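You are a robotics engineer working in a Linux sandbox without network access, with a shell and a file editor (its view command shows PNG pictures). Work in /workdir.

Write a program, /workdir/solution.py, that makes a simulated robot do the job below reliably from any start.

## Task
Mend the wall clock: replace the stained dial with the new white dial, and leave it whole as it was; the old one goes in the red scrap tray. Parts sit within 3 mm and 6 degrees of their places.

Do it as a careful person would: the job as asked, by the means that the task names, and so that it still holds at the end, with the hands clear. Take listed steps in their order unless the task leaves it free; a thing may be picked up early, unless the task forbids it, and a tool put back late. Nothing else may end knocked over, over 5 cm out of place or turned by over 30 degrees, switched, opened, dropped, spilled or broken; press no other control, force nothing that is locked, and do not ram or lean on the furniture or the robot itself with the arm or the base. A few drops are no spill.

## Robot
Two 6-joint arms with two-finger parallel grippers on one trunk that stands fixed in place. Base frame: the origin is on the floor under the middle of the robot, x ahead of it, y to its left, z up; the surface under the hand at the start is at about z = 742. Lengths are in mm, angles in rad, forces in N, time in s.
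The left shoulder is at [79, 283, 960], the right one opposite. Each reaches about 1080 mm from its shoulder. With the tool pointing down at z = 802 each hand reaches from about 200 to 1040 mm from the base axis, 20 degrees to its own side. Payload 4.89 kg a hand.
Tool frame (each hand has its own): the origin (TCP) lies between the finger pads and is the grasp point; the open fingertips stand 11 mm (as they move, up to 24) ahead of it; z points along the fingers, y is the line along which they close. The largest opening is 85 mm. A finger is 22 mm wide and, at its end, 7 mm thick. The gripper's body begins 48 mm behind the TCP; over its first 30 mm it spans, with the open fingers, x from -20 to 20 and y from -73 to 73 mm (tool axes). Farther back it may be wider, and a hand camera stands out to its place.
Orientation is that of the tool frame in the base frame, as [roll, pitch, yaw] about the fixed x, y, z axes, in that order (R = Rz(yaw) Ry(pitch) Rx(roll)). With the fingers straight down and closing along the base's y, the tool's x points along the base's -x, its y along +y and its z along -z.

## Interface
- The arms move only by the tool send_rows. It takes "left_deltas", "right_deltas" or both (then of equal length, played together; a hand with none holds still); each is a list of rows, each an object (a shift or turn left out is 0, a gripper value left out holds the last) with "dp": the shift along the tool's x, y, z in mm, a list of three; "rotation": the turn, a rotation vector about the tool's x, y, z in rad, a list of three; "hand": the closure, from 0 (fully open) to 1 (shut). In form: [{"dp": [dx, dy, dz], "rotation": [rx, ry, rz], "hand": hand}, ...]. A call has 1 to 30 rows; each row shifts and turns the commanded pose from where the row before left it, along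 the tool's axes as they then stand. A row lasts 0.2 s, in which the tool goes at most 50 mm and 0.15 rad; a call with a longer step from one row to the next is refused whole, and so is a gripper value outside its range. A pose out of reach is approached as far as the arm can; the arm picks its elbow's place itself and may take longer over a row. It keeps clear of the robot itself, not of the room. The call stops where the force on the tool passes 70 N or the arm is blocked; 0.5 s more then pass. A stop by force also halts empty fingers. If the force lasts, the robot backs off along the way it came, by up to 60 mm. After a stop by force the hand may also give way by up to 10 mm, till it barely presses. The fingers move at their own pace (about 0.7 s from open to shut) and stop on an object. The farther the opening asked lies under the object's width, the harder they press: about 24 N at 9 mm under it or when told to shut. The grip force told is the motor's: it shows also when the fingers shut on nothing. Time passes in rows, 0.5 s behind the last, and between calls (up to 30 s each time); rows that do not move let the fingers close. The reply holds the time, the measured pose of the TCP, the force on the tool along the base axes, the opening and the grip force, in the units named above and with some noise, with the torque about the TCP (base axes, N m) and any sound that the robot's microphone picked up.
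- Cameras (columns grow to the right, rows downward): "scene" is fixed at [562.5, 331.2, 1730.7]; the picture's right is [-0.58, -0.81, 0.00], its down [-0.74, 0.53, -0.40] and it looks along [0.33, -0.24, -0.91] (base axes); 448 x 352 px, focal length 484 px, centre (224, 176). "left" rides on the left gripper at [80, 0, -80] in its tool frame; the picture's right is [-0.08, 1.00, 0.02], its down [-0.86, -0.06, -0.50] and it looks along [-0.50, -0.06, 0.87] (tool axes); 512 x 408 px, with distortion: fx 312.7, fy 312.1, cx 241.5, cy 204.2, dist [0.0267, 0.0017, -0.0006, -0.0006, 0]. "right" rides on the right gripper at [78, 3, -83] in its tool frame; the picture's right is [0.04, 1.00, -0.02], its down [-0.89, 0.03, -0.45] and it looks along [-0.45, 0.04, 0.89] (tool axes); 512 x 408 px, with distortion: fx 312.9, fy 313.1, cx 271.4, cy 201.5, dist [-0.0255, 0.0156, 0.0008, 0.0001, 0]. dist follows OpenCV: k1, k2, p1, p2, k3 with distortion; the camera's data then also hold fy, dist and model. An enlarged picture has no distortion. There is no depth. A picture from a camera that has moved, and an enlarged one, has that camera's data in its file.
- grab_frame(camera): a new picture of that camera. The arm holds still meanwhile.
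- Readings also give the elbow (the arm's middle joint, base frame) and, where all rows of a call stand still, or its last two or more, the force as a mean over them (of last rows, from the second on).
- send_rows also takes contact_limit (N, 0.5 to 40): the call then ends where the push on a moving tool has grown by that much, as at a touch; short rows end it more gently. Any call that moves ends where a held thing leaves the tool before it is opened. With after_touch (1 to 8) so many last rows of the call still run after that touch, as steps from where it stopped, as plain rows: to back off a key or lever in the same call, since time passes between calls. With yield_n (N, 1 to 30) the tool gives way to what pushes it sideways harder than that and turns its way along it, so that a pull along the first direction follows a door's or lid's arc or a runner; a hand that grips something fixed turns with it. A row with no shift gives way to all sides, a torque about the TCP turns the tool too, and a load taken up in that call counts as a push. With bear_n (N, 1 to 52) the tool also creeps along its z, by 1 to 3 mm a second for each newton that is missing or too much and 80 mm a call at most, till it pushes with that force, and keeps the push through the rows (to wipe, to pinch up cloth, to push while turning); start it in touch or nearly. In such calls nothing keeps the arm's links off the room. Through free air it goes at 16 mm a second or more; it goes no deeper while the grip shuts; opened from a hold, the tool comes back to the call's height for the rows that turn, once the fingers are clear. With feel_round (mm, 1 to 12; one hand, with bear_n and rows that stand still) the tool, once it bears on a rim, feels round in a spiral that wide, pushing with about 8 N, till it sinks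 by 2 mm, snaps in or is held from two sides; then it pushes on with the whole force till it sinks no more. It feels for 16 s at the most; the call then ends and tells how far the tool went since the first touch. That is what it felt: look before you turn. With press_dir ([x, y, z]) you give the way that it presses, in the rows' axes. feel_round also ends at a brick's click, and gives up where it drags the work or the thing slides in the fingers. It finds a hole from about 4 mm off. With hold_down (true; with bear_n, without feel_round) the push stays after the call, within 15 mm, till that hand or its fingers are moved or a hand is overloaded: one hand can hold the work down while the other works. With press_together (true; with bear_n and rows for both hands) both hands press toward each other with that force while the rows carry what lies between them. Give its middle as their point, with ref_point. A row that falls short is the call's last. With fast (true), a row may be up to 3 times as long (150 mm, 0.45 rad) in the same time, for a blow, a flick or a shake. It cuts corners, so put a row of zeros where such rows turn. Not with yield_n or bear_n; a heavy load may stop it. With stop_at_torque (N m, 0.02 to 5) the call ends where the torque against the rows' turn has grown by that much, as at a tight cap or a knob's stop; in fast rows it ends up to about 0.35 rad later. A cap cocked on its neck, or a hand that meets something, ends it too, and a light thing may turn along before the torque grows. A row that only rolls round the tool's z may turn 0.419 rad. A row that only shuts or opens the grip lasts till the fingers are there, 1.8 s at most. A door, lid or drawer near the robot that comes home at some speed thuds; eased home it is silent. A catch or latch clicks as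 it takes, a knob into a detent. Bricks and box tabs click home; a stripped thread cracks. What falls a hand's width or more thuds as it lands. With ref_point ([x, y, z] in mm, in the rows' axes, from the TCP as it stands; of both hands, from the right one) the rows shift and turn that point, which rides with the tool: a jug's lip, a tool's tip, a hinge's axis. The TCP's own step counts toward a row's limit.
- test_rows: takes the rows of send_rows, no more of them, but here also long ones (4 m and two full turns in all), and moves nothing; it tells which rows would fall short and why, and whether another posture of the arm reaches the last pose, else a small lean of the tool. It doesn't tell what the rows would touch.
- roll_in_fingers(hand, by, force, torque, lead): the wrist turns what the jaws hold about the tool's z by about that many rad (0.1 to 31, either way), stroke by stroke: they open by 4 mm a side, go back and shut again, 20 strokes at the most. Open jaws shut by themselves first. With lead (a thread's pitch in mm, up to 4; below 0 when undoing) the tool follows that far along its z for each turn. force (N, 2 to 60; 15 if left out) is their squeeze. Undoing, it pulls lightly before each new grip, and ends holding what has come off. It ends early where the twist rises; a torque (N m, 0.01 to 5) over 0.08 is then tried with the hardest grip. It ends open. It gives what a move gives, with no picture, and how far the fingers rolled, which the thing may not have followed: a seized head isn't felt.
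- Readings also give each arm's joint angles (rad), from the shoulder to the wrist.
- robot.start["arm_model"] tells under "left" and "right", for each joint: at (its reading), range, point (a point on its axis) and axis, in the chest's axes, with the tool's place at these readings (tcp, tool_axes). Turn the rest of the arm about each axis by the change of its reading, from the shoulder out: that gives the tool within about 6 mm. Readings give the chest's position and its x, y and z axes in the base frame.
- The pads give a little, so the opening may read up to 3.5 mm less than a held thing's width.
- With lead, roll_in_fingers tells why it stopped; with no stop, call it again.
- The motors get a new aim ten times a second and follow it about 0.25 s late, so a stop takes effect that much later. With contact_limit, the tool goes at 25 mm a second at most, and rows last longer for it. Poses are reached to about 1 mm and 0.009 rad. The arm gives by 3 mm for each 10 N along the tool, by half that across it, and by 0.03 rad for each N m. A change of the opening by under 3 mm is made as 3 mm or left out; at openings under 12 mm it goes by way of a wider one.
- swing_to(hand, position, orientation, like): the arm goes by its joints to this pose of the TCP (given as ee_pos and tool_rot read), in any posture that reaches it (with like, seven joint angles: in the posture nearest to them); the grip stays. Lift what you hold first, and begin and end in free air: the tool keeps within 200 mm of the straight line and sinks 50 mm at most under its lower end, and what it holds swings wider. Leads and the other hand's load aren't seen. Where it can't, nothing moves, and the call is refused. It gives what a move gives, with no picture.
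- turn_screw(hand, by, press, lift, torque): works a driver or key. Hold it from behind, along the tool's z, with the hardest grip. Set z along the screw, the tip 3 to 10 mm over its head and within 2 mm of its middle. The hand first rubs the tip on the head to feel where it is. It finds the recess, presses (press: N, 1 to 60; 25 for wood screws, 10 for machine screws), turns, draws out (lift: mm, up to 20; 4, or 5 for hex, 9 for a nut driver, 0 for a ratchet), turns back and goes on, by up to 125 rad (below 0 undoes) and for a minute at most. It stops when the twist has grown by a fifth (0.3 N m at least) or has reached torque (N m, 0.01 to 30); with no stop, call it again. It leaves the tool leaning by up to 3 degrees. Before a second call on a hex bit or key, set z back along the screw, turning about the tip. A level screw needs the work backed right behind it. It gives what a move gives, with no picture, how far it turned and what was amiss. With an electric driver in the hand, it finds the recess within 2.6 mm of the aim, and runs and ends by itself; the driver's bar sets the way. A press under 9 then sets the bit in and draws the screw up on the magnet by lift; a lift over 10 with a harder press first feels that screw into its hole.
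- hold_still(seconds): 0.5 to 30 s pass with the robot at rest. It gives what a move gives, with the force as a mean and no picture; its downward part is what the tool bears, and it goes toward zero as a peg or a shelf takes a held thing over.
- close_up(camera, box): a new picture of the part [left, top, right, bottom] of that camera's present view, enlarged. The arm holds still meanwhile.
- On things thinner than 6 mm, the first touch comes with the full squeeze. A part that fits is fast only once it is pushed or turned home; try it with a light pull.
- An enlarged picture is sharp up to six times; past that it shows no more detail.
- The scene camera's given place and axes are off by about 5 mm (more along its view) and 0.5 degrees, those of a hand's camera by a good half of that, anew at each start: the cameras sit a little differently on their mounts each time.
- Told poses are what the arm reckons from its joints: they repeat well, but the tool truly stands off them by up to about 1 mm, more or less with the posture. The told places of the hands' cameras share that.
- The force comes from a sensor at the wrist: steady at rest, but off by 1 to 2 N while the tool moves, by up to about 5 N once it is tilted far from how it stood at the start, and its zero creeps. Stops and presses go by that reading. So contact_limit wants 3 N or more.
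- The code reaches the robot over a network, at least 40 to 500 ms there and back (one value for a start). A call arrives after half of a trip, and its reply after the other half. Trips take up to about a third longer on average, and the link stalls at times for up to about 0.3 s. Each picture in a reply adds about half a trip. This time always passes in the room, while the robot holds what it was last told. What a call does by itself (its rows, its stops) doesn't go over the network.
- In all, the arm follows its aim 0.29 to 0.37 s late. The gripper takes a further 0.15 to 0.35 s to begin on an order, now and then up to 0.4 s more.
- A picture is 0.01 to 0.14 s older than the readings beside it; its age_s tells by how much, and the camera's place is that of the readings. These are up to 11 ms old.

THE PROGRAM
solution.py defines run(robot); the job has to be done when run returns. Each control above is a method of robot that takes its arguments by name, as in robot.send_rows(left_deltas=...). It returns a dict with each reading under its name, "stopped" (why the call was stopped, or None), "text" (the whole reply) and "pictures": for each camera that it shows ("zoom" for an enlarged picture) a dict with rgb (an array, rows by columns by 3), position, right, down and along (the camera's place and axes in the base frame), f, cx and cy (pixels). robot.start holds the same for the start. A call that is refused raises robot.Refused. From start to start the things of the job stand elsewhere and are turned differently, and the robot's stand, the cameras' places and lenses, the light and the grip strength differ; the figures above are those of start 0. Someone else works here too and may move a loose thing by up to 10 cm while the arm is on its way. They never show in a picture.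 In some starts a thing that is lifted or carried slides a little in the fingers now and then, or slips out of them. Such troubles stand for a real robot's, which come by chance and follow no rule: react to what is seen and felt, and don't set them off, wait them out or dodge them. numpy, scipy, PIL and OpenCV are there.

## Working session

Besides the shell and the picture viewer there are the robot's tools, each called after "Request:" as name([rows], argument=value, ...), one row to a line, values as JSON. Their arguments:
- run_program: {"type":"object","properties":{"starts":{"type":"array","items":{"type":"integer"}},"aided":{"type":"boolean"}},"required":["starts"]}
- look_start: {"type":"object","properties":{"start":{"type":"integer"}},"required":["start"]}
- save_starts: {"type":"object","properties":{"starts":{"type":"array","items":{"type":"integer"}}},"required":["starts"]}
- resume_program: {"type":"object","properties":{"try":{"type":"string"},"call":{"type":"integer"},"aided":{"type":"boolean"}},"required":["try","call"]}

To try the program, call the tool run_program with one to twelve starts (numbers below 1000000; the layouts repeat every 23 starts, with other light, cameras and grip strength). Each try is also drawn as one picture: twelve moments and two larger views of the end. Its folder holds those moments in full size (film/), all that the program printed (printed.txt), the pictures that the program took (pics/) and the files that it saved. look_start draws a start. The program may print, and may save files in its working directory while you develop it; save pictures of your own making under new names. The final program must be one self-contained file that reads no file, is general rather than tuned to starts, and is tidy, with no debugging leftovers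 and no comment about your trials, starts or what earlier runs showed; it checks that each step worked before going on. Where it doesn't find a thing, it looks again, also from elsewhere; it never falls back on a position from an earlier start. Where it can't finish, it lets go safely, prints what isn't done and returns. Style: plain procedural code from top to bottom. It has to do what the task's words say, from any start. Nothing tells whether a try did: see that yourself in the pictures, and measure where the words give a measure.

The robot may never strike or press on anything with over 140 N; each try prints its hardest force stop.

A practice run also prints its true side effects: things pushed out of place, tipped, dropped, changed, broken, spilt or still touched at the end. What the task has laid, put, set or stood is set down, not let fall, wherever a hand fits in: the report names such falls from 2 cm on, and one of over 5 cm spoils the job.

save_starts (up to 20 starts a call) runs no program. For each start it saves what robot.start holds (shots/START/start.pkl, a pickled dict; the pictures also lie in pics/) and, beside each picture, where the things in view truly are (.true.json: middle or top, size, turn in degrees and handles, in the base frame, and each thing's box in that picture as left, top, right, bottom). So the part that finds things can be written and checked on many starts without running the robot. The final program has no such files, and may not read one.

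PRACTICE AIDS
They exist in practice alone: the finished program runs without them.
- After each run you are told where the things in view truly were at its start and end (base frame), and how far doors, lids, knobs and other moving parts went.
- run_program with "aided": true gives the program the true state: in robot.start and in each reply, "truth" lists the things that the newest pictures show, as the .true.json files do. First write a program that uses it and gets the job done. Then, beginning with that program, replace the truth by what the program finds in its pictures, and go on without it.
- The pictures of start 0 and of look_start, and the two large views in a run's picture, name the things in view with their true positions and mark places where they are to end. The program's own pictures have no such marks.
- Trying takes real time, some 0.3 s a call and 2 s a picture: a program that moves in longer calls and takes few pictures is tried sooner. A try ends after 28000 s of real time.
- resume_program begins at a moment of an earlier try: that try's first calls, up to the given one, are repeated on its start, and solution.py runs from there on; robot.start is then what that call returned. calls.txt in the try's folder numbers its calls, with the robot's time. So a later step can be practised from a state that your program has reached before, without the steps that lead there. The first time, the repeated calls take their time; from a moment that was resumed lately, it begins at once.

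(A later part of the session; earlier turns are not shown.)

```bash
cd /workdir && cat src/10_base.py src/20_shapes.py
```

```text
"""Mend the wall clock: take it apart, scrap the stained dial, fit the white one, rebuild it at 3:00.

Every part is found by matching a model of its edges to the pictures: where it lies, again while it
is held, and once more after it is let go. Poses are 4 x 4 matrices; lengths are mm, angles rad.
"""
from types import SimpleNamespace

import cv2
import numpy as np
from scipy import ndimage
from scipy.spatial.transform import Rotation

UP = np.array([0.0, 0.0, 1.0])
HANDS = ("left", "right")
BENCH_ABOUT = 742.0


class Setback(Exception):
    """A step did not work."""


# ---------------------------------------------------------------- poses

def heading(angle):
    return np.stack([np.cos(angle), np.sin(angle), np.zeros_like(angle, float)], -1)


def wrap(angle):
    return (angle + np.pi) % (2 * np.pi) - np.pi


def unit(vectors):
    return vectors / np.maximum(np.linalg.norm(vectors, axis=-1, keepdims=True), 1e-9)


def frame(position=(0, 0, 0), turn=(0, 0, 0)):
    """Pose(s) from position(s) and rotation vector(s)."""
    position, turn = np.broadcast_arrays(np.asarray(position, float), np.asarray(turn, float))
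    pose = np.zeros(position.shape[:-1] + (4, 4))
    pose[..., :3, :3] = Rotation.from_rotvec(turn.reshape(-1, 3).copy()).as_matrix().reshape(turn.shape + (3,))
    pose[..., :3, 3] = position
    pose[..., 3, 3] = 1
    return pose


def level(position, yaw=0.0):
    return frame(position, np.multiply.outer(yaw, UP))


def inverse(pose):
    return np.linalg.inv(pose)


def apply(pose, points):
    return points @ np.swapaxes(pose[..., :3, :3], -1, -2) + pose[..., None, :3, 3]


def raised(pose, height):
    return frame(np.multiply.outer(height, UP)) @ pose


def place_of(pose):
    return pose[..., :3, 3].copy()


def yaw_of(pose):
    return np.arctan2(pose[..., 1, 0], pose[..., 0, 0])


def tilt_of(pose):
    return np.arccos(np.clip(pose[..., 2, 2], -1, 1))


def turn_of(pose):
    return Rotation.from_matrix(pose[..., :3, :3]).as_rotvec()


def apart(a, b):
    """Level distance between poses."""
    return np.linalg.norm(a[..., :2, 3] - b[..., :2, 3], axis=-1)


def grid(*axes):
    return np.stack(np.meshgrid(*axes, indexing="ij"), -1).reshape(-1, len(axes)).astype(float)


# ---------------------------------------------------------------- shapes
# In units of a clock 200 across, which the measured scale turns into mm. A part's origin is the
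# middle of its underside; its x points to 12 o'clock or along its pointer.
# An edge row is (point, tangent, printed); a tube is (inner radius, outer radius, bottom, top).

def circle(radius, z, count, printed=0, middle=(0, 0), span=np.pi):
    angles = (np.arange(count) + 0.5) / count * 2 * span - span
    return np.c_[radius * heading(angles) + [*middle, z], heading(angles + np.pi / 2), np.full(count, printed)]


def line(start, end, count, printed=0):
    start, end = np.array(start, float), np.array(end, float)
    points = start + np.outer((np.arange(count) + 1) / (count + 1), end - start)
    return np.c_[points, np.tile([*unit(end - start), printed], (count, 1))]


def mirrored(edges):
    return np.vstack([edges, edges * [1, -1, 1, 1, -1, 1, 1]])


def make_shape(edges, tubes=(), walls=()):
    """Walls (radius, bottom, top) are cylinders whose outlines count as edges."""
    return SimpleNamespace(edges=np.vstack(edges), tubes=np.array(tubes, float).reshape(-1, 4),
                           walls=np.array(walls, float).reshape(-1, 3))


def hand_shape(*corners):
    pointer = [mirrored(line((*a, 2.2), (*b, 2.2), int((b[0] - a[0]) / 2) + 3)) for a, b in zip(corners, corners[1:])]
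    hub = [circle(radius, z, count) for radius, count in ((9, 44), (4.3, 22)) for z in (0, 10)]
    return make_shape(hub + pointer, [(4.3, 9, 0, 10)], [(9, 0, 10)])


DIAL = make_shape([circle(55.15, 3, 120, printed=1), circle(4.7, 3, 16), circle(64.3, 16, 40)]
                  + [line(50.5 * way + 3 * UP, 54.5 * way + 3 * UP, 3, printed=1)
                     for way in heading(np.arange(12) * np.pi / 6)],
                  [(4.7, 61, 0, 3), (59.5, 63, 3, 9), (62, 64.3, 9, 16)])
# The two pins that take the dial's tab, and the hanging loop: they mark 12 o'clock on the case.
NOON_MARKS = np.vstack([mirrored(circle(1.5, 39, 6, middle=(70.4, 7.8))), circle(15.8, 11.6, 24, middle=(112.4, 0), span=2.2),
                        circle(11.8, 11.6, 20, middle=(112.4, 0), span=2.2)])
SHAPES = {
    "case": make_shape([circle(75.3, 32, 100), circle(75.5, 26, 100), circle(91, 26, 60),
                        circle(2.5, 63, 20), circle(4, 61.5, 24), circle(4, 32, 16), NOON_MARKS],
                       [(0, 98, 0, 14), (0, 91, 14, 26), (0, 75.3, 26, 32), (0, 4, 32, 61.5)], [(4, 34, 61.5)]),
    "bezel": make_shape([circle(85, 29, 100), circle(60.85, 31, 100), circle(60.85, 22.7, 80), circle(86.7, 0, 80)],
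                        [(60.85, 75, 29, 31), (60.85, 85, 22.7, 29), (77, 85.4, 10, 22.7), (77, 86.1, 0, 10)]),
    "stained dial": DIAL,
    "white dial": DIAL,
    "hour hand": hand_shape((10, 2.15), (19.8, 1.65), (24.5, 6.25), (36.2, 0.5)),
    "minute hand": hand_shape((10, 2.2), (28.8, 1.65), (36.1, 4.1), (54.1, 0.5)),
    "cap": make_shape([circle(8, 11, 44), circle(4, 15, 26), circle(8, 0, 44), circle(4.3, 0, 22)],
                      [(0, 8, 0, 11), (0, 6, 11, 13), (0, 4, 13, 15)], [(8, 0, 11)]),
}
# The outline of the wide-open fingers, in mm in the tool frame.
FINGERS = make_shape([mirrored(line(a, b, 10)) for a, b in (
    ((11, 42.7, 7.5), (11, 49.2, 7.5)), ((11, 49.2, 6), (11, 49.2, -2)),
    ((6, 42.7, 10.9), (-6, 42.7, 10.9)), ((-11, 42.7, 5), (-11, 42.7, -20)))])
# Where each part sits on the case, with the hands at 3:00.
SEATS = {"stained dial": level(32 * UP), "white dial": level(32 * UP), "hour hand": level(35 * UP, -np.pi / 2),
         "minute hand": level(45 * UP), "cap": level(55.7 * UP), "bezel": level(26 * UP)}
# The room that a thing takes, as upright rings (x, inner radius, outer radius, height), the main one first.
DIAL_BULK = [(0, 60, 65, 16), (0, 0, 62, 3), (69, 0, 6, 3)]
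BULK = {"case": [(0, 0, 100, 16), (0, 0, 91, 26), (0, 0, 75, 32), (70, 0, 8, 39), (112, 0, 16, 14), (0, 0, 4, 63)],
        "bezel": [(0, 61, 87, 31)], "stained dial": DIAL_BULK, "white dial": DIAL_BULK, "cap": [(0, 0, 8, 15)],
        "hour hand": [(0, 0, 9, 10), (16, 0, 5, 2.2), (28, 0, 7, 2.2)],
        "minute hand": [(0, 0, 9, 10), (16, 0, 4, 2.2), (27, 0, 4, 2.2), (38, 0, 5, 2.2), (50, 0, 4, 2.2)]}
DIALS = ("stained dial", "white dial")
POINTERS = ("hour hand", "minute hand")
SMALL = POINTERS + ("cap",)
CLICKING = ("cap", "bezel")
MENDED = ["white dial", "hour hand", "minute hand", "cap", "bezel"]
TRAY_RIM, TRAY_FLOOR, TRAY_WALL = 25.0, 4.0, 3.0


def outline(shape, eye):
    """The edges of a shape that can be seen from a point in its own frame."""
    edges = [shape.edges]
    for radius, bottom, top in shape.walls:
        spread = np.arccos(min(1.0, radius / max(np.hypot(*eye[:2]), 1e-6)))
        if np.hypot(*eye[:2]) > 0.25 * abs(eye[2]):
            for side in radius * heading(np.arctan2(eye[1], eye[0]) + np.array([spread, -spread])):
                edges.append(line(side + bottom * UP, side + top * UP, int((top - bottom) / 2)))
    edges = np.vstack(edges)
    return edges[~shaded(shape.tubes + [0.25, -0.25, 0.25, -0.25], edges[:, :3], eye)]


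def shaded(tubes, points, eye):
    """Which points have one of the tubes between them and the eye."""
    ray = eye - points
    rise = np.where(np.abs(ray[:, 2:]) < 1e-6, 1e-6, ray[:, 2:])
    low, high = np.sort(np.clip([(tubes[:, k] - points[:, 2:]) / rise for k in (2, 3)], 0, 1), axis=0)
    a, b, c = ((u[:, :2] * v[:, :2]).sum(1)[:, None] for u, v in ((ray, ray), (ray, points), (points, points)))
    first, nearest, last = (a * t * t + 2 * b * t + c for t in (low, np.clip(-b / (a + 1e-9), low, high), high))
    return ((high > low) & (nearest < tubes[:, 1] ** 2) & (np.maximum(first, last) > tubes[:, 0] ** 2)).any(1)


def clock_shape(w, seen=None):
    """The case with all that is on it; with `seen`, only that part's edges, in its own frame."""
    edges, tubes, walls = [], [], []
    for name in ["case"] + w.stack:
        shape, pose = SHAPES[name], inverse(w.pose[seen or "case"]) @ w.pose[name]
        pose[:3, 3] /= w.scale
        tubes.append(shape.tubes + [0, 0, pose[2, 3], pose[2, 3]])
        if seen in (None, name):
            edges.append(np.c_[apply(pose, shape.edges[:, :3]), shape.edges[:, 3:6] @ pose[:3, :3].T, shape.edges[:, 6]])
            walls.append(shape.walls + [0, pose[2, 3], pose[2, 3]])
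    return make_shape(edges, np.vstack(tubes), np.vstack(walls))


def blade_of(shape):
    """The edges of a pointer without its hub."""
    return shape.edges[shape.edges[:, 0] > 9.5]


def hull_of(w, name):
    """Points of a part on which it may rest."""
    if name in SMALL:
        return SHAPES[name].edges[::4, :3] * w.scale
    return circle(61 if name in DIALS else 82, 0, 48)[:, :3] * w.scale


def seat_of(w, name):
    return w.pose["case"] @ level(place_of(SEATS[name]) * w.scale, yaw_of(SEATS[name]))


def tip_length(gap):
    """How far the fingertips stand ahead of the TCP at this opening."""
    return np.sqrt(57.15 ** 2 - (gap / 2 - 5.7) ** 2) - 33.2
```

```bash
cd /workdir && cat src/30_vision.py
```

```text
# ---------------------------------------------------------------- pictures

def tool_pose(w, hand):
    return frame(w.now[hand + "_ee_pos"], Rotation.from_euler("xyz", w.now[hand + "_tool_rot"]).as_rotvec())


def pixels(view, points):
    """Picture coordinates of points given in the camera's frame."""
    depth = np.maximum(points[..., 2], 1.0)
    x, y = points[..., 0] / depth, points[..., 1] / depth
    if view.dist is not None:
        k1, k2, p1, p2, k3 = (float(k) for k in view.dist)
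        r2 = np.minimum(x * x + y * y, 2.0)
        k = 1 + r2 * (k1 + r2 * (k2 + r2 * k3))
        x, y = x * k + 2 * p1 * x * y + p2 * (r2 + 2 * x * x), y * k + 2 * p2 * x * y + p1 * (r2 + 2 * y * y)
    return np.stack([view.cx - 0.5 + view.fx * x, view.cy - 0.5 + view.fy * y], -1)


def sample(image, at):
    at = np.clip(at, -1e4, 1e4).astype(np.float32)
    return cv2.remap(image, at[..., 0], at[..., 1], cv2.INTER_LINEAR)


def make_view(w, camera, picture):
    """A picture with its camera's corrected pose and a mask of what the fingers leave clear."""
    told = frame(picture["position"])
    told[:3, :3] = np.column_stack([picture["right"], picture["down"], picture["along"]])
    rgb = np.asarray(picture["rgb"], np.float32)
    view = SimpleNamespace(rgb=rgb, told=told, pose=told @ w.tweak[camera], dist=picture.get("dist"), fields={},
                           fx=picture["f"], fy=picture.get("fy", picture["f"]), cx=picture["cx"], cy=picture["cy"],
                           clear=np.pad(np.ones(np.subtract(rgb.shape[:2], 6), np.float32), 3))
    if camera in HANDS:
        view.tool = told @ inverse(w.mount.setdefault(camera, inverse(tool_pose(w, camera)) @ told))
        half, tip = w.now[camera + "_finger_gap"] / 2, tip_length(w.now[camera + "_finger_gap"])
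        blocks = (grid((-11, 11.5), (half - 0.5, half + 7.5), (tip - 1.5, tip - 40)),
                  np.vstack([grid((-8, 9), (half + 6, half + 13), (tip - 5,)),
                             grid((-10, 11), (half + 6, half + 16), (tip - 45,))]),
                  np.vstack([grid((-19, 19), (half + 4, half + 32), (tip - 42,)), grid((-19, 19), (8, 70), (-62,))]))
        for block in blocks:
            for side in (1, -1):
                corners = pixels(view, apply(inverse(view.pose) @ view.tool, block * [1, side, 1]))
                cv2.fillConvexPoly(view.clear, cv2.convexHull(np.round(corners).astype(np.int32)), 0)
    return view


def listen(w, reply):
    w.heard += " ".join(row for row in reply["text"].splitlines() if row.startswith("heard"))
    return reply


def look(w, camera):
    w.last_view[camera] = make_view(w, camera, listen(w, w.robot.grab_frame(camera=camera))["pictures"][camera])
    return w.last_view[camera]


def look_closely(w, camera, points):
    """An enlarged picture of these points; the camera has not moved since its last plain picture."""
    view = w.last_view[camera]
    size = np.array(view.rgb.shape[1::-1])
    at = np.clip(pixels(view, apply(inverse(view.pose), points)), 0, size)
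    half = size / 2 * np.clip(((np.ptp(at, axis=0) + 30) / size).max(), 0.2, 0.95)
    middle = np.clip((at.min(0) + at.max(0)) / 2, half, size - half)
    reply = w.robot.close_up(camera=camera, box=[int(v) for v in (*(middle - half), *(middle + half))])
    return make_view(w, camera, listen(w, reply)["pictures"]["zoom"])


def to_camera(w, view, pose):
    return inverse(view.pose) @ pose @ np.diag([w.scale, w.scale, w.scale, 1])


def with_mask(view, clear):
    return SimpleNamespace(**{**vars(view), "clear": clear})


def behind(w, view, name):
    """The view less what a part in front hides."""
    rows, columns = view.clear.shape
    at = grid(np.arange(2, rows, 4), np.arange(2, columns, 4))
    far = 600 * np.c_[(at[:, 1] - view.cx) / view.fx, (at[:, 0] - view.cy) / view.fy, np.ones(len(at))]
    back = inverse(to_camera(w, view, w.pose[name]))
    hidden = shaded(SHAPES[name].tubes + [-2, 2, -1, 1], apply(back, far), place_of(back))
    hidden = cv2.resize(hidden.reshape(-1, len(range(2, columns, 4))).astype(np.float32), (columns, rows))
    return with_mask(view, view.clear * (hidden < 0.1))


def in_sight(w, view, pose, edges):
    """The share of these edges that lies in the clear part of the picture."""
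    return flatten(view, apply(pose, edges[:, :3] * w.scale)[None])[1].mean()


def flatten(view, points):
    """The colours at a 2-D array of points, and which of them are in clear view."""
    at = pixels(view, apply(inverse(view.pose), points))
    return sample(view.rgb, at), sample(view.clear, at) > 0.99


# ---------------------------------------------------------------- matching shapes to pictures

def edge_field(view, blur):
    """The edge direction (as a doubled angle) at each pixel, of length 1 where the edge is distinct."""
    blur = 2 ** (round(2 * np.log2(max(blur, 0.7))) / 2)
    if blur not in view.fields:
        smooth = cv2.GaussianBlur(view.rgb, (0, 0), max(0.6, 0.5 * blur))
        gy, gx = np.gradient(smooth, axis=(0, 1))
        tensor = np.dstack([(gx * gx - gy * gy).sum(2), (2 * gx * gy).sum(2), (gx * gx + gy * gy).sum(2)])
        tensor = cv2.GaussianBlur(tensor, (0, 0), 0.8 * blur)
        view.fields[blur] = tensor[..., :2] / (tensor[..., 2:] + np.float32(6 / max(1, blur) ** 1.5))
    return view.fields[blur]


def agreement(view, shape, poses, blur, share=0.35):
    """How well (up to 1) the picture's edges run along the shape's, for poses in the camera's frame.

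    Less than `share` of the outline in view lowers the mark."""
    marks = np.zeros(len(poses))
    field = edge_field(view, blur) * view.clear[..., None]
    eyes = -np.einsum("kij,ki->kj", poses[:, :3, :3], poses[:, :3, 3]) / (poses[:, :3, 0] ** 2).sum(1)[:, None]
    _, group = np.unique(np.round(unit(eyes) * 5) @ [1, 16, 256], return_inverse=True)
    for members in np.split(np.argsort(group, kind="stable"), np.cumsum(np.bincount(group))[:-1]):
        edges = outline(shape, eyes[members[0]]).astype(np.float32)
        edges = edges[::1 + (len(edges) // 100 if len(poses) > 50 else 0)]
        for chunk in np.array_split(members, 1 + len(members) // 2000):
            pose = poses[chunk].astype(np.float32)
            points, tangents = apply(pose, edges[:, :3]), edges[:, 3:6] @ np.swapaxes(pose[:, :3, :3], 1, 2)
            at = pixels(view, points)
            dx, dy = (tangents[..., k] * points[..., 2] - points[..., k] * tangents[..., 2] for k in (0, 1))
            found = sample(field, at)
            along = (found[..., 0] * (dy * dy - dx * dx) - found[..., 1] * 2 * dx * dy) / (dx * dx + dy * dy + 1e-9)
            marks[chunk] = along.sum(1) / np.maximum(sample(view.clear, at).sum(1), share * len(edges))
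    return marks


def nearest_edges(view, shape, pose, reach):
    """For the shape's visible points: the points, the picture's edges beside them, and their normals."""
    edges = outline(shape, place_of(inverse(pose)))
    at = pixels(view, apply(pose, edges[:, :3]))
    along = unit(pixels(view, apply(pose, edges[:, :3] + 0.01 * edges[:, 3:6])) - at)
    across = along[:, ::-1] * [1, -1]
    steps = np.arange(-round(2 * reach) - 4, round(2 * reach) + 5) / 2
    smooth = cv2.GaussianBlur(view.rgb, (0, 0), 0.7)
    profile = sum(sample(smooth, (at + k * along)[:, None] + steps[:, None] * across[:, None]) for k in (-1.5, 0, 1.5)) / 3
    grey = profile.sum(2)
    strength = np.where(edges[:, 6:] > 0, grey[:, 6:] + grey[:, :-6] - 2 * grey[:, 3:-3],
                        np.linalg.norm(profile[:, 4:-2] - profile[:, 2:-4], axis=2))
    before, here, after, steps = strength[:, :-2], strength[:, 1:-1], strength[:, 2:], steps[4:-4]
    merit = ((here > before) & (here >= after) & (here > 2.5)) * np.sqrt(np.abs(here)) * np.exp(-1.5 * (steps / reach) ** 2)
    best = np.arange(len(edges)), merit.argmax(1)
    offset = steps[best[1]] + 0.25 * (before - after)[best] / np.minimum((before + after - 2 * here)[best], -1e-6)
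    found = at + offset[:, None] * across
    good = (merit[best] > 0) & (sample(view.clear, np.stack([at, found])).min(0) > 0.99)
    return edges[good, :3], found[good], across[good]


def fit(sights, poses_at, spread, reach=1.5):
    """Least squares: the numbers x, each within about `spread` of 0, that lay shapes on the pictures' edges.

    sights are pairs (view, shape); poses_at(x) gives each shape's pose in its camera's frame."""
    spread = np.asarray(spread, float)
    x = np.zeros(len(spread))
    for shrink in (1, 0.8, 0.6, 0.4, 0.3, 0.2):
        poses = poses_at(x * spread)
        reaches = [1.5 + shrink * reach * view.fx / np.linalg.norm(place_of(pose)) for (view, _), pose in zip(sights, poses)]
        pairs = [nearest_edges(*sight, pose, r) for sight, pose, r in zip(sights, poses, reaches)]
        tolerance = np.concatenate([np.full(len(pair[0]), r / 2.5) for pair, r in zip(pairs, reaches)])

        def misses(values):
            return np.concatenate([((pixels(view, apply(pose, points)) - found) * across).sum(1) for
                                   (view, _), pose, (points, found, across) in zip(sights, poses_at(values * spread), pairs)])

        miss = misses(x)
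        slope = np.stack([(misses(x + 1e-3 * e) - miss) / 1e-3 for e in np.eye(len(x))], 1)
        step = np.zeros(len(x))
        for _ in range(8):
            weight = 1 / (1 + ((miss + slope @ step) / tolerance) ** 2) ** 2
            step = -np.linalg.solve(slope.T @ (slope * weight[:, None]) + np.eye(len(x)), slope.T @ (weight * miss) + x)
        x += step
    return x * spread


def refine(w, views, shape, pose, spread, pivot=None):
    """The nearby pose that fits best; `spread` holds shifts and turns along and about the pivot's axes."""
    pivot = pose if pivot is None else pivot

    def moved(x):
        return pivot @ frame(x[:3], x[3:]) @ inverse(pivot) @ pose

    return moved(fit([(view, shape) for view in views], lambda x: [to_camera(w, view, moved(x)) for view in views], spread))


def marks_of(w, views, shape, poses, blur=0.3):
    """How well the pictures, blurred by so many mm, show the shape at each pose."""
    marks = 0
    for view in views:
        seen = to_camera(w, view, poses)
        marks += agreement(view, shape, seen, blur * view.fx / np.median(np.linalg.norm(place_of(seen), axis=1)))
    return marks / len(views)


def mark_of(w, views, shape, pose):
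    return marks_of(w, views, shape, pose[None])[0]


def search(w, views, shape, seeds, spacing, spread, pivot=None, tries=4):
    """The best-fitting pose and its mark, starting from seed poses that lie about `spacing` apart."""
    marks = marks_of(w, views, shape, seeds, 0.6 * spacing)
    jitter = np.random.default_rng(0).normal(size=(4, 300, 6)) * spread
    jitter[:, 0] = 0
    results = []
    for _ in range(tries):
        pose = seeds[marks.argmax()]
        axes = slice(0 if spread[5] else 2, 3)
        alike = np.linalg.norm(seeds[:, :3, axes] - pose[:3, axes], axis=(1, 2)) < 0.4
        marks[alike & (np.linalg.norm(place_of(seeds) - place_of(pose), axis=1) < 3 * spacing)] = -1
        for shrink, moves in zip((0.7, 0.5, 0.3, 0.15), jitter):
            about = pose if pivot is None else pivot
            near = about @ frame(shrink * moves[:, :3], shrink * moves[:, 3:]) @ inverse(about) @ pose
            pose = near[marks_of(w, views, shape, near, 0.7 * shrink * spacing).argmax()]
        pose = refine(w, views, shape, pose, spread, pivot)
        results.append((pose, mark_of(w, views, shape, pose)))
        if marks.max() < 0:
            break
    return max(results, key=lambda result: result[1])


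def scatter(pose, reach, spacing, turns=(0,), heights=(0,)):
    """Copies of a pose, shifted over a level disc and turned about the upright."""
    steps = np.arange(-(reach // spacing), reach // spacing + 1) * spacing
    moves = grid(steps, steps, heights, turns)
    moves = moves[np.hypot(moves[:, 0], moves[:, 1]) <= reach]
    return level(place_of(pose) + moves[:, :3], moves[:, 3]) @ frame(-place_of(pose)) @ pose


def read_noon(w, view, pose):
    """A dial's pose turned so that its x points to the printed 12, and how well the numerals match."""
    face = np.zeros((440, 440), np.uint8)
    for hour in range(1, 13):
        (width, _), _ = cv2.getTextSize(str(hour), cv2.FONT_HERSHEY_TRIPLEX, 2.1, 4)
        x, y = 220 + 166 * np.sin(hour * np.pi / 6), 220 - 166 * np.cos(hour * np.pi / 6)
        cv2.putText(face, str(hour), (int(x - width / 2 + 2), int(y + 22)), cv2.FONT_HERSHEY_TRIPLEX, 2.1, 255, 4)
    ring = np.arange(30, 51, 0.5)[:, None, None] * heading(np.radians(np.arange(360)))
    drawn = sample(face.astype(np.float32), 220 - 4 * ring[..., 1::-1])
    colours, clear = flatten(view, apply(pose, (ring + 3 * UP) * w.scale))
    ink, clear = -np.log(colours.sum(2) + 10), clear.astype(np.float32)
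    ink, drawn = ((cv2.GaussianBlur(image * mask, (0, 0), 1.5) / (cv2.GaussianBlur(mask, (0, 0), 1.5) + 1e-6)
                   - cv2.GaussianBlur(image * mask, (0, 0), 6) / (cv2.GaussianBlur(mask, (0, 0), 6) + 1e-6)) * mask
                  for image, mask in ((ink, clear), (drawn, np.ones_like(clear))))
    turned = [np.roll(drawn, degrees, 1) * clear for degrees in range(360)]
    match = np.array([(ink * each).sum() / (np.linalg.norm(ink) * np.linalg.norm(each) + 1e-6) for each in turned])
    return pose @ level((0, 0, 0), np.radians(match.argmax())), match.max()


def finger_sight(view):
    return with_mask(view, np.ones_like(view.clear)), FINGERS


def align_to_fingers(w, hand, views):
    """Correct where a hand's camera sits from where its pictures show the open fingers."""
    shifts = frame(grid(*[np.arange(-9, 9.1, 0.75)] * 3))
    sights = [finger_sight(view) for view in views]
    rough = shifts[sum(agreement(*sight, inverse(w.mount[hand] @ shifts), 1.0) for sight in sights).argmax()]
    x = fit(sights, lambda x: [inverse(view.told @ rough @ frame(x[:3], x[3:])) @ view.tool for view in views],
            [3, 3, 3, 0.01, 0.01, 0.01], reach=1.0)
    w.tweak[hand] = rough @ frame(x[:3], x[3:])
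    for view in views:
        view.pose = view.told @ w.tweak[hand]
```

```bash
cd /workdir && cat src/40_map.py src/50_motion.py
```

```text
# ---------------------------------------------------------------- a map of the bench

CELL = 4.0
MAP_CORNER = np.array([340.0, -700.0])
MAP_CELLS = MAP_CORNER + CELL * np.moveaxis(np.indices((230, 420)), 0, -1)


def map_plane(z):
    return np.dstack([MAP_CELLS, np.full(MAP_CELLS.shape[:2], z)])


def map_value(layer, points):
    index = np.clip(np.round((points[..., :2] - MAP_CORNER) / CELL).astype(int), 0, np.subtract(layer.shape[:2], 1))
    return layer[index[..., 0], index[..., 1]]


def disc(radius):
    count = int(radius / CELL)
    return np.hypot(*np.mgrid[-count:count + 1, -count:count + 1]) <= radius / CELL


def off_colour(w, view, bench):
    """How each cell differs from the bench's colour (two hues and brightness; 1 is much), and which are in view."""
    colours, seen = flatten(view, map_plane(w.bench))
    red, green, blue = np.moveaxis(np.log(cv2.GaussianBlur(colours, (0, 0), 0.6) + 8), 2, 0)
    tone = np.dstack([(red - green) / 0.10, (blue - green) / 0.18, (red + green) / 0.7])
    x, y = np.moveaxis(MAP_CELLS - place_of(w.pose["case"])[:2], 2, 0) / 400
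    near = seen & bench & (np.hypot(x, y) > 0.3) & (np.abs(x + 0.1) < 0.35) & (np.abs(y) < 1)
    if near.sum() < 500:
        return tone * 0, seen & False
    tone -= np.median(tone[near], axis=0)
    terms = np.dstack([x * 0 + 1, x, y, x * y, y * y])
    shading = 0
    for _ in range(5):
        plain = seen & bench & (np.abs(tone - shading).max(2) < 0.7)
        shading = terms @ np.linalg.solve(terms[plain].T @ terms[plain] + 50 * np.eye(5), terms[plain].T @ tone[plain])
    return tone - shading, seen


def strongest_border(tones, middles, inward, extent):
    """Of lines through `middles` with normals `inward`, the one where the bench's colour ends most clearly."""
    points = middles[:, None] + extent[:, None] * np.cross(UP, inward)[:, None]
    inside, outside = points + 8 * inward[:, None], points - 8 * inward[:, None]
    total = 0
    for tone, seen in tones:
        weight = map_value(seen, inside) * map_value(seen, outside) * map_value(np.exp(-(tone ** 2).sum(2) / 4), inside)
        change = np.clip(map_value(tone, outside) - map_value(tone, inside), -2, 2)
        total = total + np.linalg.norm((weight[..., None] * change).sum(1), axis=1)
    best = total.argmax()
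    return inward[best], inward[best] @ middles[best]


def inside_border(border, points):
    return points[..., :2] @ border[0][:2] - border[1]


def map_bench(w, views):
    """Find the bench's front edge, its end at the wall, and what else stands on it."""
    clock = place_of(w.pose["case"])
    tones = [off_colour(w, view, np.abs(MAP_CELLS[..., 0] - clock[0]) < 170) for view in views]
    lines = grid(np.arange(115, 440, 3), np.radians(np.arange(-24, 24.1, 0.75)))
    w.front = strongest_border(tones, clock - lines[:, :1] * heading(lines[:, 1]), heading(lines[:, 1]), np.arange(-480, 420, 12))
    left, distances = np.cross(UP, w.front[0]), np.arange(300, 850, 3)[:, None]
    w.wall = strongest_border(tones, clock + distances * left, np.tile(-left, (len(distances), 1)),
                              np.arange(10 - inside_border(w.front, clock), 330, 6))
    bench = np.minimum(inside_border(w.front, MAP_CELLS), inside_border(w.wall, MAP_CELLS)) > 8
    votes = np.zeros(bench.shape)
    for view in views:
        tone, seen = off_colour(w, view, bench)
        other = ndimage.binary_closing((np.abs(tone).max(2) > 1) & seen & bench, disc(6))
        votes += seen * np.where(ndimage.binary_fill_holes(other), 1.0, -0.9)
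    w.clutter = np.zeros(bench.shape)
    other = (votes > 0) & ~ndimage.binary_dilation(ndimage.binary_fill_holes(terrain(w) > w.bench), disc(14))
    w.clutter = np.maximum(50.0 * ndimage.binary_opening(other, disc(16)), 280.0 * ndimage.binary_opening(other, disc(56)))


def bulk_of(w, name, poses):
    """A part's rings at these poses: the middles of their bases, their outer radii and their heights."""
    x, _, radii, heights = np.array(BULK[name], float).T * w.scale
    return apply(poses, np.outer(x, [1, 0, 0])), radii, heights


def terrain(w, without=(), spots=MAP_CELLS, margin=2.0):
    """The height of whatever stands on each spot or within a margin of it, but for the named things."""
    heights = w.bench + map_value(w.clutter, spots)
    for name, pose in w.pose.items():
        if name in without:
            continue
        if name == "tray":
            outside = (np.abs((spots - pose[:2, 3]) @ pose[:2, :2]) - w.tray_size / 2).max(-1)
            on_rim = outside > -TRAY_WALL - 2 - margin
            heights = np.maximum(heights, (outside < 1 + margin) * (w.bench + np.where(on_rim, TRAY_RIM, TRAY_FLOOR)))
            continue
        for (_, inner, _, _), middle, outer, height in zip(BULK[name], *bulk_of(w, name, pose)):
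            distance = np.linalg.norm(spots - middle[:2], axis=-1)
            top = middle[2] + max(0, height * pose[2, 2]) + outer * np.sin(tilt_of(pose))
            heights = np.maximum(heights, (distance > inner * w.scale - margin) * (distance < outer + margin) * top)
    return heights


def whereabouts(w, name):
    """Where a part is: on its seat on the "clock", flat on the "bench" or in the "tray", or else "astray"."""
    pose = w.pose[name]
    if name in w.stack:
        return "clock"
    in_tray = (np.abs(place_of(inverse(w.pose["tray"]) @ pose)[:2]) < w.tray_size / 2).all()
    flat = tilt_of(pose) < (0.12 if name in SMALL else 0.04) and abs(pose[2, 3] - w.bench - in_tray * TRAY_FLOOR) < 3
    if not flat or (name in SMALL and terrain(w, [name], pose[:2, 3], 0) > w.bench + map_value(w.clutter, pose[:2, 3])):
        return "astray"
    return "tray" if in_tray else "bench"


def parking_places(w, name, turns, count=60):
    """Free places on the bench to set a part down, with a cost for each."""
    room = CELL * ndimage.distance_transform_edt(~ndimage.binary_fill_holes(terrain(w, [name]) > w.bench))
    spots = grid(MAP_CELLS[::3, 0, 0], MAP_CELLS[0, ::3, 1], [w.bench], yaw_of(w.pose[name]) + np.array(turns))
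    poses = level(spots[:, :3], spots[:, 3])
    middles, radii, _ = bulk_of(w, name, poses)
    gap = (map_value(room, middles) - radii).min(1)
    front, wall = inside_border(w.front, spots), inside_border(w.wall, spots)
    reach = np.min([np.linalg.norm(spots[:, :2] - w.shoulder[hand][:2], axis=1)
                    for hand in (HANDS if name in DIALS else [w.main])], axis=0)
    costs = (apart(poses, w.pose["case"]) / 200 + np.maximum(0, (55 if name in SMALL else 30) - gap) / 15
             + np.maximum(0, 95 - front) / 20 + np.maximum(0, reach - 860) / 30 + np.maximum(0, 240 - wall) / 60)
    costs[(gap < 6) | (front < 45) | (wall < radii[0] + 40)] = np.inf
    for spot in w.bad_spots:
        costs[apart(poses, spot) < 40] = np.inf
    chosen = []
    while len(chosen) < count and np.isfinite(costs.min()):
        best = costs.argmin()
        chosen.append((poses[best], costs[best]))
        costs[(apart(poses, poses[best]) < 30) & (spots[:, 3] == spots[best, 3])] = np.inf
    if not chosen:
        raise Setback(f"there is no room on the bench for the {name}")
    return tuple(map(np.array, zip(*chosen)))


# ---------------------------------------------------------------- moving the arms

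TOOL_LENGTH, WRIST_LINK, WRIST_OFFSET = 242.0, 100.0, 134.0
LONGEST_SPAN, WIDEST_ROLL = 806.0, 2.95
SIDE = {"left": 1, "right": -1}
OTHER = {"left": "right", "right": "left"}
FINGERS_DOWN = frame(turn=(np.pi, 0, 0))


def posture(w, hand, tools):
    """For tool poses: how far the arm stretches, the last joint's angle, and where the forearm ends."""
    x, z = tools[..., :3, 0], tools[..., :3, 2]
    wrist = place_of(tools) - TOOL_LENGTH * z - w.shoulder[hand]
    offset = SIDE[hand] * WRIST_OFFSET
    pan = np.arctan2(wrist[..., 1], wrist[..., 0]) + np.arcsin(np.clip(offset / np.hypot(wrist[..., 0], wrist[..., 1]), -1, 1))
    across = heading(pan + np.pi / 2)
    link = unit(np.cross(z, across))
    forearm_end = wrist - WRIST_LINK * link + offset * across
    roll = np.arctan2((np.cross(x, link) * z).sum(-1), -(link * x).sum(-1))
    return np.linalg.norm(forearm_end, axis=-1), roll, forearm_end + w.shoulder[hand]


def gripper_points(gap):
    """Points on the outside of the fingers, the gripper's body and its camera, in the tool frame."""
    half, tip = gap / 2, tip_length(gap)
    points = np.vstack([grid((-11, 0, 11), (half, half + 7), (tip,)), grid((-8, 8), (half + 13,), (tip - 5,)),
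                        grid((-19, 19), (half + 4, half + 30), (tip - 44,)), grid((-20, 20), (0, 30, 60 + gap / 7), (-50,)),
                        grid((-42, 42), (-30, 30), (-80,)), grid((62, 84, 106), (-24, 0, 24), (-68,))])
    return np.vstack([points, points * [1, -1, 1]])


def gripper_boxes(gap):
    """Boxes (low corner, high corner) that enclose the gripper, its camera and the wrist, in the tool frame."""
    half, tip = gap / 2, tip_length(gap)
    sizes = ((11, half + 7, tip - 5, tip), (11, half + 14, tip - 43, tip - 5), (19, half + 30, -44, tip - 43),
             (20, 60 + gap / 7, -78, -44), (51, 22, -190, -78), (40, 40, -190, -78), (22, 51, -190, -78), (58, 58, -300, -190))
    return np.array([((-x, -y, back), (x, y, front)) for x, y, back, front in sizes] + [((40, -24, -120), (106, 24, -68))])


def room_between(tools, gap, others):
    """The least distance between the two grippers, by pose of the one and by pose of the other, which is shut."""
    rooms = np.full((len(tools), len(others)), np.inf)
    between = inverse(tools)[:, None] @ others
    for poses, moved, fixed in ((between, 0, gap), (inverse(between), gap, 0)):
        points = np.vstack([grid(*np.linspace(low, high, 3).T[:2], high[2:]) for low, high in gripper_boxes(moved)])
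        points = apply(poses.astype(np.float32), points.astype(np.float32))
        for low, high in gripper_boxes(fixed).astype(np.float32):
            rooms = np.minimum(rooms, np.linalg.norm(points - np.clip(points, low, high), axis=3).min(2))
    return rooms


def strain(w, hand, tools, gap=None, heights=None):
    """A cost for each tool pose: infinite where it is out of reach, too near the wall or into the terrain."""
    span, roll, forearm_end = posture(w, hand, tools)
    room = np.minimum(inside_border(w.wall, forearm_end) - 80, inside_border(w.wall, place_of(tools)) - 125)
    costs = np.maximum(0, span - 775) / 25 + np.abs(roll) / 8 + np.maximum(0, np.abs(roll) - 2.5) * 4 + np.maximum(0, 30 - room) / 20
    good = (span < LONGEST_SPAN) & (span > 330) & (np.abs(roll) < WIDEST_ROLL) & (room > 0)
    if heights is not None:
        points = apply(tools[good], gripper_points(gap))
        good[good] = (points[..., 2] > map_value(heights, points) - 1).all(-1)
    return np.where(good, costs, np.inf)


def send(w, hand, rows, **limits):
    w.now = w.robot.send_rows(**{hand + "_deltas": rows}, **limits)
    listen(w, w.now)
    if w.now["stopped"]:
        w.aim[hand] = tool_pose(w, hand)
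    return w.now["stopped"]


def follow(w, hand, poses, step, gap=None, **limits):
    """Take the tool through poses at `step` mm a row. Returns why it stopped short, if it did."""
    poses = np.array([w.aim[hand], *poses])
    legs = inverse(poses[:-1]) @ poses[1:]
    shifts, turns = place_of(legs), turn_of(legs)
    lengths = np.r_[0, np.cumsum(np.maximum(np.linalg.norm(shifts, axis=1) / step, np.linalg.norm(turns, axis=1) / 0.12) + 1e-9)]
    progress = np.interp(np.linspace(0, lengths[-1], int(np.ceil(lengths[-1])) + 1), lengths, np.arange(len(poses)))
    leg = np.minimum(progress.astype(int), len(legs) - 1)
    path = poses[leg] @ frame((progress - leg)[:, None] * shifts[leg], (progress - leg)[:, None] * turns[leg])
    rows = [{"dp": place_of(row).tolist(), "rotation": turn_of(row).tolist()} for row in inverse(path[:-1]) @ path[1:]]
    if gap is not None:
        rows[0]["hand"] = 1 - gap / 85
        rows += [{}] * (5 - len(rows))
    for first in range(0, len(rows), 29):
        if send(w, hand, rows[first:first + 29] + [{}], **limits):
            return w.now["stopped"]
    w.aim[hand] = poses[-1]
    if np.linalg.norm(place_of(poses[-1]) - w.now[hand + "_ee_pos"]) > 15 + np.linalg.norm(w.now[hand + "_force"]):
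        w.aim[hand] = tool_pose(w, hand)
        return "the arm fell short"
    return None


def move(w, hand, poses, step, gap=None, **limits):
    stopped = follow(w, hand, poses, step, gap, **limits)
    if stopped:
        raise Setback(stopped)


def settle(w, hand, goal):
    """Take out what the arm misses its aim by."""
    for _ in range(3):
        miss = inverse(goal) @ tool_pose(w, hand)
        if apart(goal, tool_pose(w, hand)) < 0.6 and np.linalg.norm(place_of(miss)) < 1 and np.linalg.norm(turn_of(miss)) < 0.008:
            return
        w.aim[hand] = goal @ frame(0.7 * place_of(miss), 0.6 * turn_of(miss))
        move(w, hand, [goal], 2)


def set_gap(w, hand, gap):
    send(w, hand, [{"hand": 1 - gap / 85}, {}])
    return w.now[hand + "_finger_gap"]


def route(w, hand, goal, gap):
    """Poses from here to the goal that keep the tool and its load over the terrain and the arm within its range."""
    start = w.aim[hand]
    progress = np.linspace(0, 1, 60)[:, None]
    swing = wrap(yaw_of(goal) - yaw_of(start))
    ways = []
    for turn in (swing, swing - np.copysign(2 * np.pi, swing)):
        lean = turn_of(inverse(level((0, 0, 0), turn) @ start) @ goal)
        way = frame(turn=progress * turn * UP) @ start @ frame(turn=progress * lean)
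        way[:, :3, 3] = place_of(start) + progress * (place_of(goal) - place_of(start))
        ways.append(way)
    way = min(ways, key=lambda poses: np.abs(np.diff(posture(w, hand, poses)[1])).sum())
    points = gripper_points(gap)
    if w.held and hand == w.holder:
        middles, radii, _ = bulk_of(w, w.held, np.eye(4))
        spokes = np.vstack([share * heading(np.arange(0, 6.28, 0.15)) for share in np.linspace(0.1, 1, 7)])
        points = np.vstack([points] + [apply(inverse(w.grip), middle + radius * spokes) for middle, radius in zip(middles, radii)])
    heights = np.maximum(ndimage.maximum_filter(terrain(w, [w.held]), footprint=disc(14)), w.bench + 25)
    for _ in range(4):
        swept = apply(way, points)
        needed = way[:, 2, 3] + np.maximum(0, (map_value(heights, swept) + 14 - swept[..., 2]).max(1))
        distance = apart(way, start) + 60 * np.abs(np.unwrap(yaw_of(way)) - yaw_of(start))
        way[:, 2, 3] = (needed - 0.7 * np.maximum(0, np.abs(distance[:, None] - distance) - 15)).max(1)
        excess = np.maximum(0, posture(w, hand, way)[0] - LONGEST_SPAN)
        way[:, :2, 3] -= excess[:, None] * unit(way[:, :2, 3] - w.shoulder[hand][:2])
    return [*way, goal]


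def rest_pose(w, hand):
    return level((430, 270 * SIDE[hand], BENCH_ABOUT + 320), np.pi) @ FINGERS_DOWN


def rest(w, hand):
    if apart(w.aim[hand], rest_pose(w, hand)) > 5:
        way = route(w, hand, rest_pose(w, hand), w.now[hand + "_finger_gap"])
        move(w, hand, way, 45)


def travel(w, hand, goal, gap=None):
    """Go to a pose in free air, with the other arm out of the way."""
    rest(w, OTHER[hand])
    way = route(w, hand, goal, max(gap or 0, w.now[hand + "_finger_gap"]))
    if way[0][2, 3] > w.aim[hand][2, 3] + 8:
        move(w, hand, way[:1], 15)
    move(w, hand, way, 24 if w.held else 40, gap)


def go_and_see(w, hand, point, distance, yaw=None, lean=0.0, wide=True):
    """Take a hand's camera to where it sees a point from this far, and look."""
    choices = grid(np.radians(np.arange(0, 360, 15)), (-0.6, -0.4, -0.2, 0, 0.2, 0.4), (distance, distance + 40, distance + 90))
    tools = level(point, choices[:, 0]) @ FINGERS_DOWN @ frame(turn=np.outer(choices[:, 1], [0, 1, 0]))
    tools = tools @ frame(-place_of(w.mount[hand]) - np.outer(choices[:, 2], unit(np.array([-0.4, 0, 1]))))
    wanted = yaw_of(w.aim[hand]) if yaw is None else yaw
    costs = (strain(w, hand, tools, 85, terrain(w) + 25) + np.abs(wrap(choices[:, 0] - wanted)) * (0.3 if yaw is None else 2)
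             + 2 * np.abs(choices[:, 1] - lean) + (choices[:, 2] - distance) / 50)
    if not np.isfinite(costs.min()):
        raise Setback(f"the {hand} camera cannot get to see {np.round(point)}")
    travel(w, hand, tools[costs.argmin()], 85)
    return look(w, hand)
```

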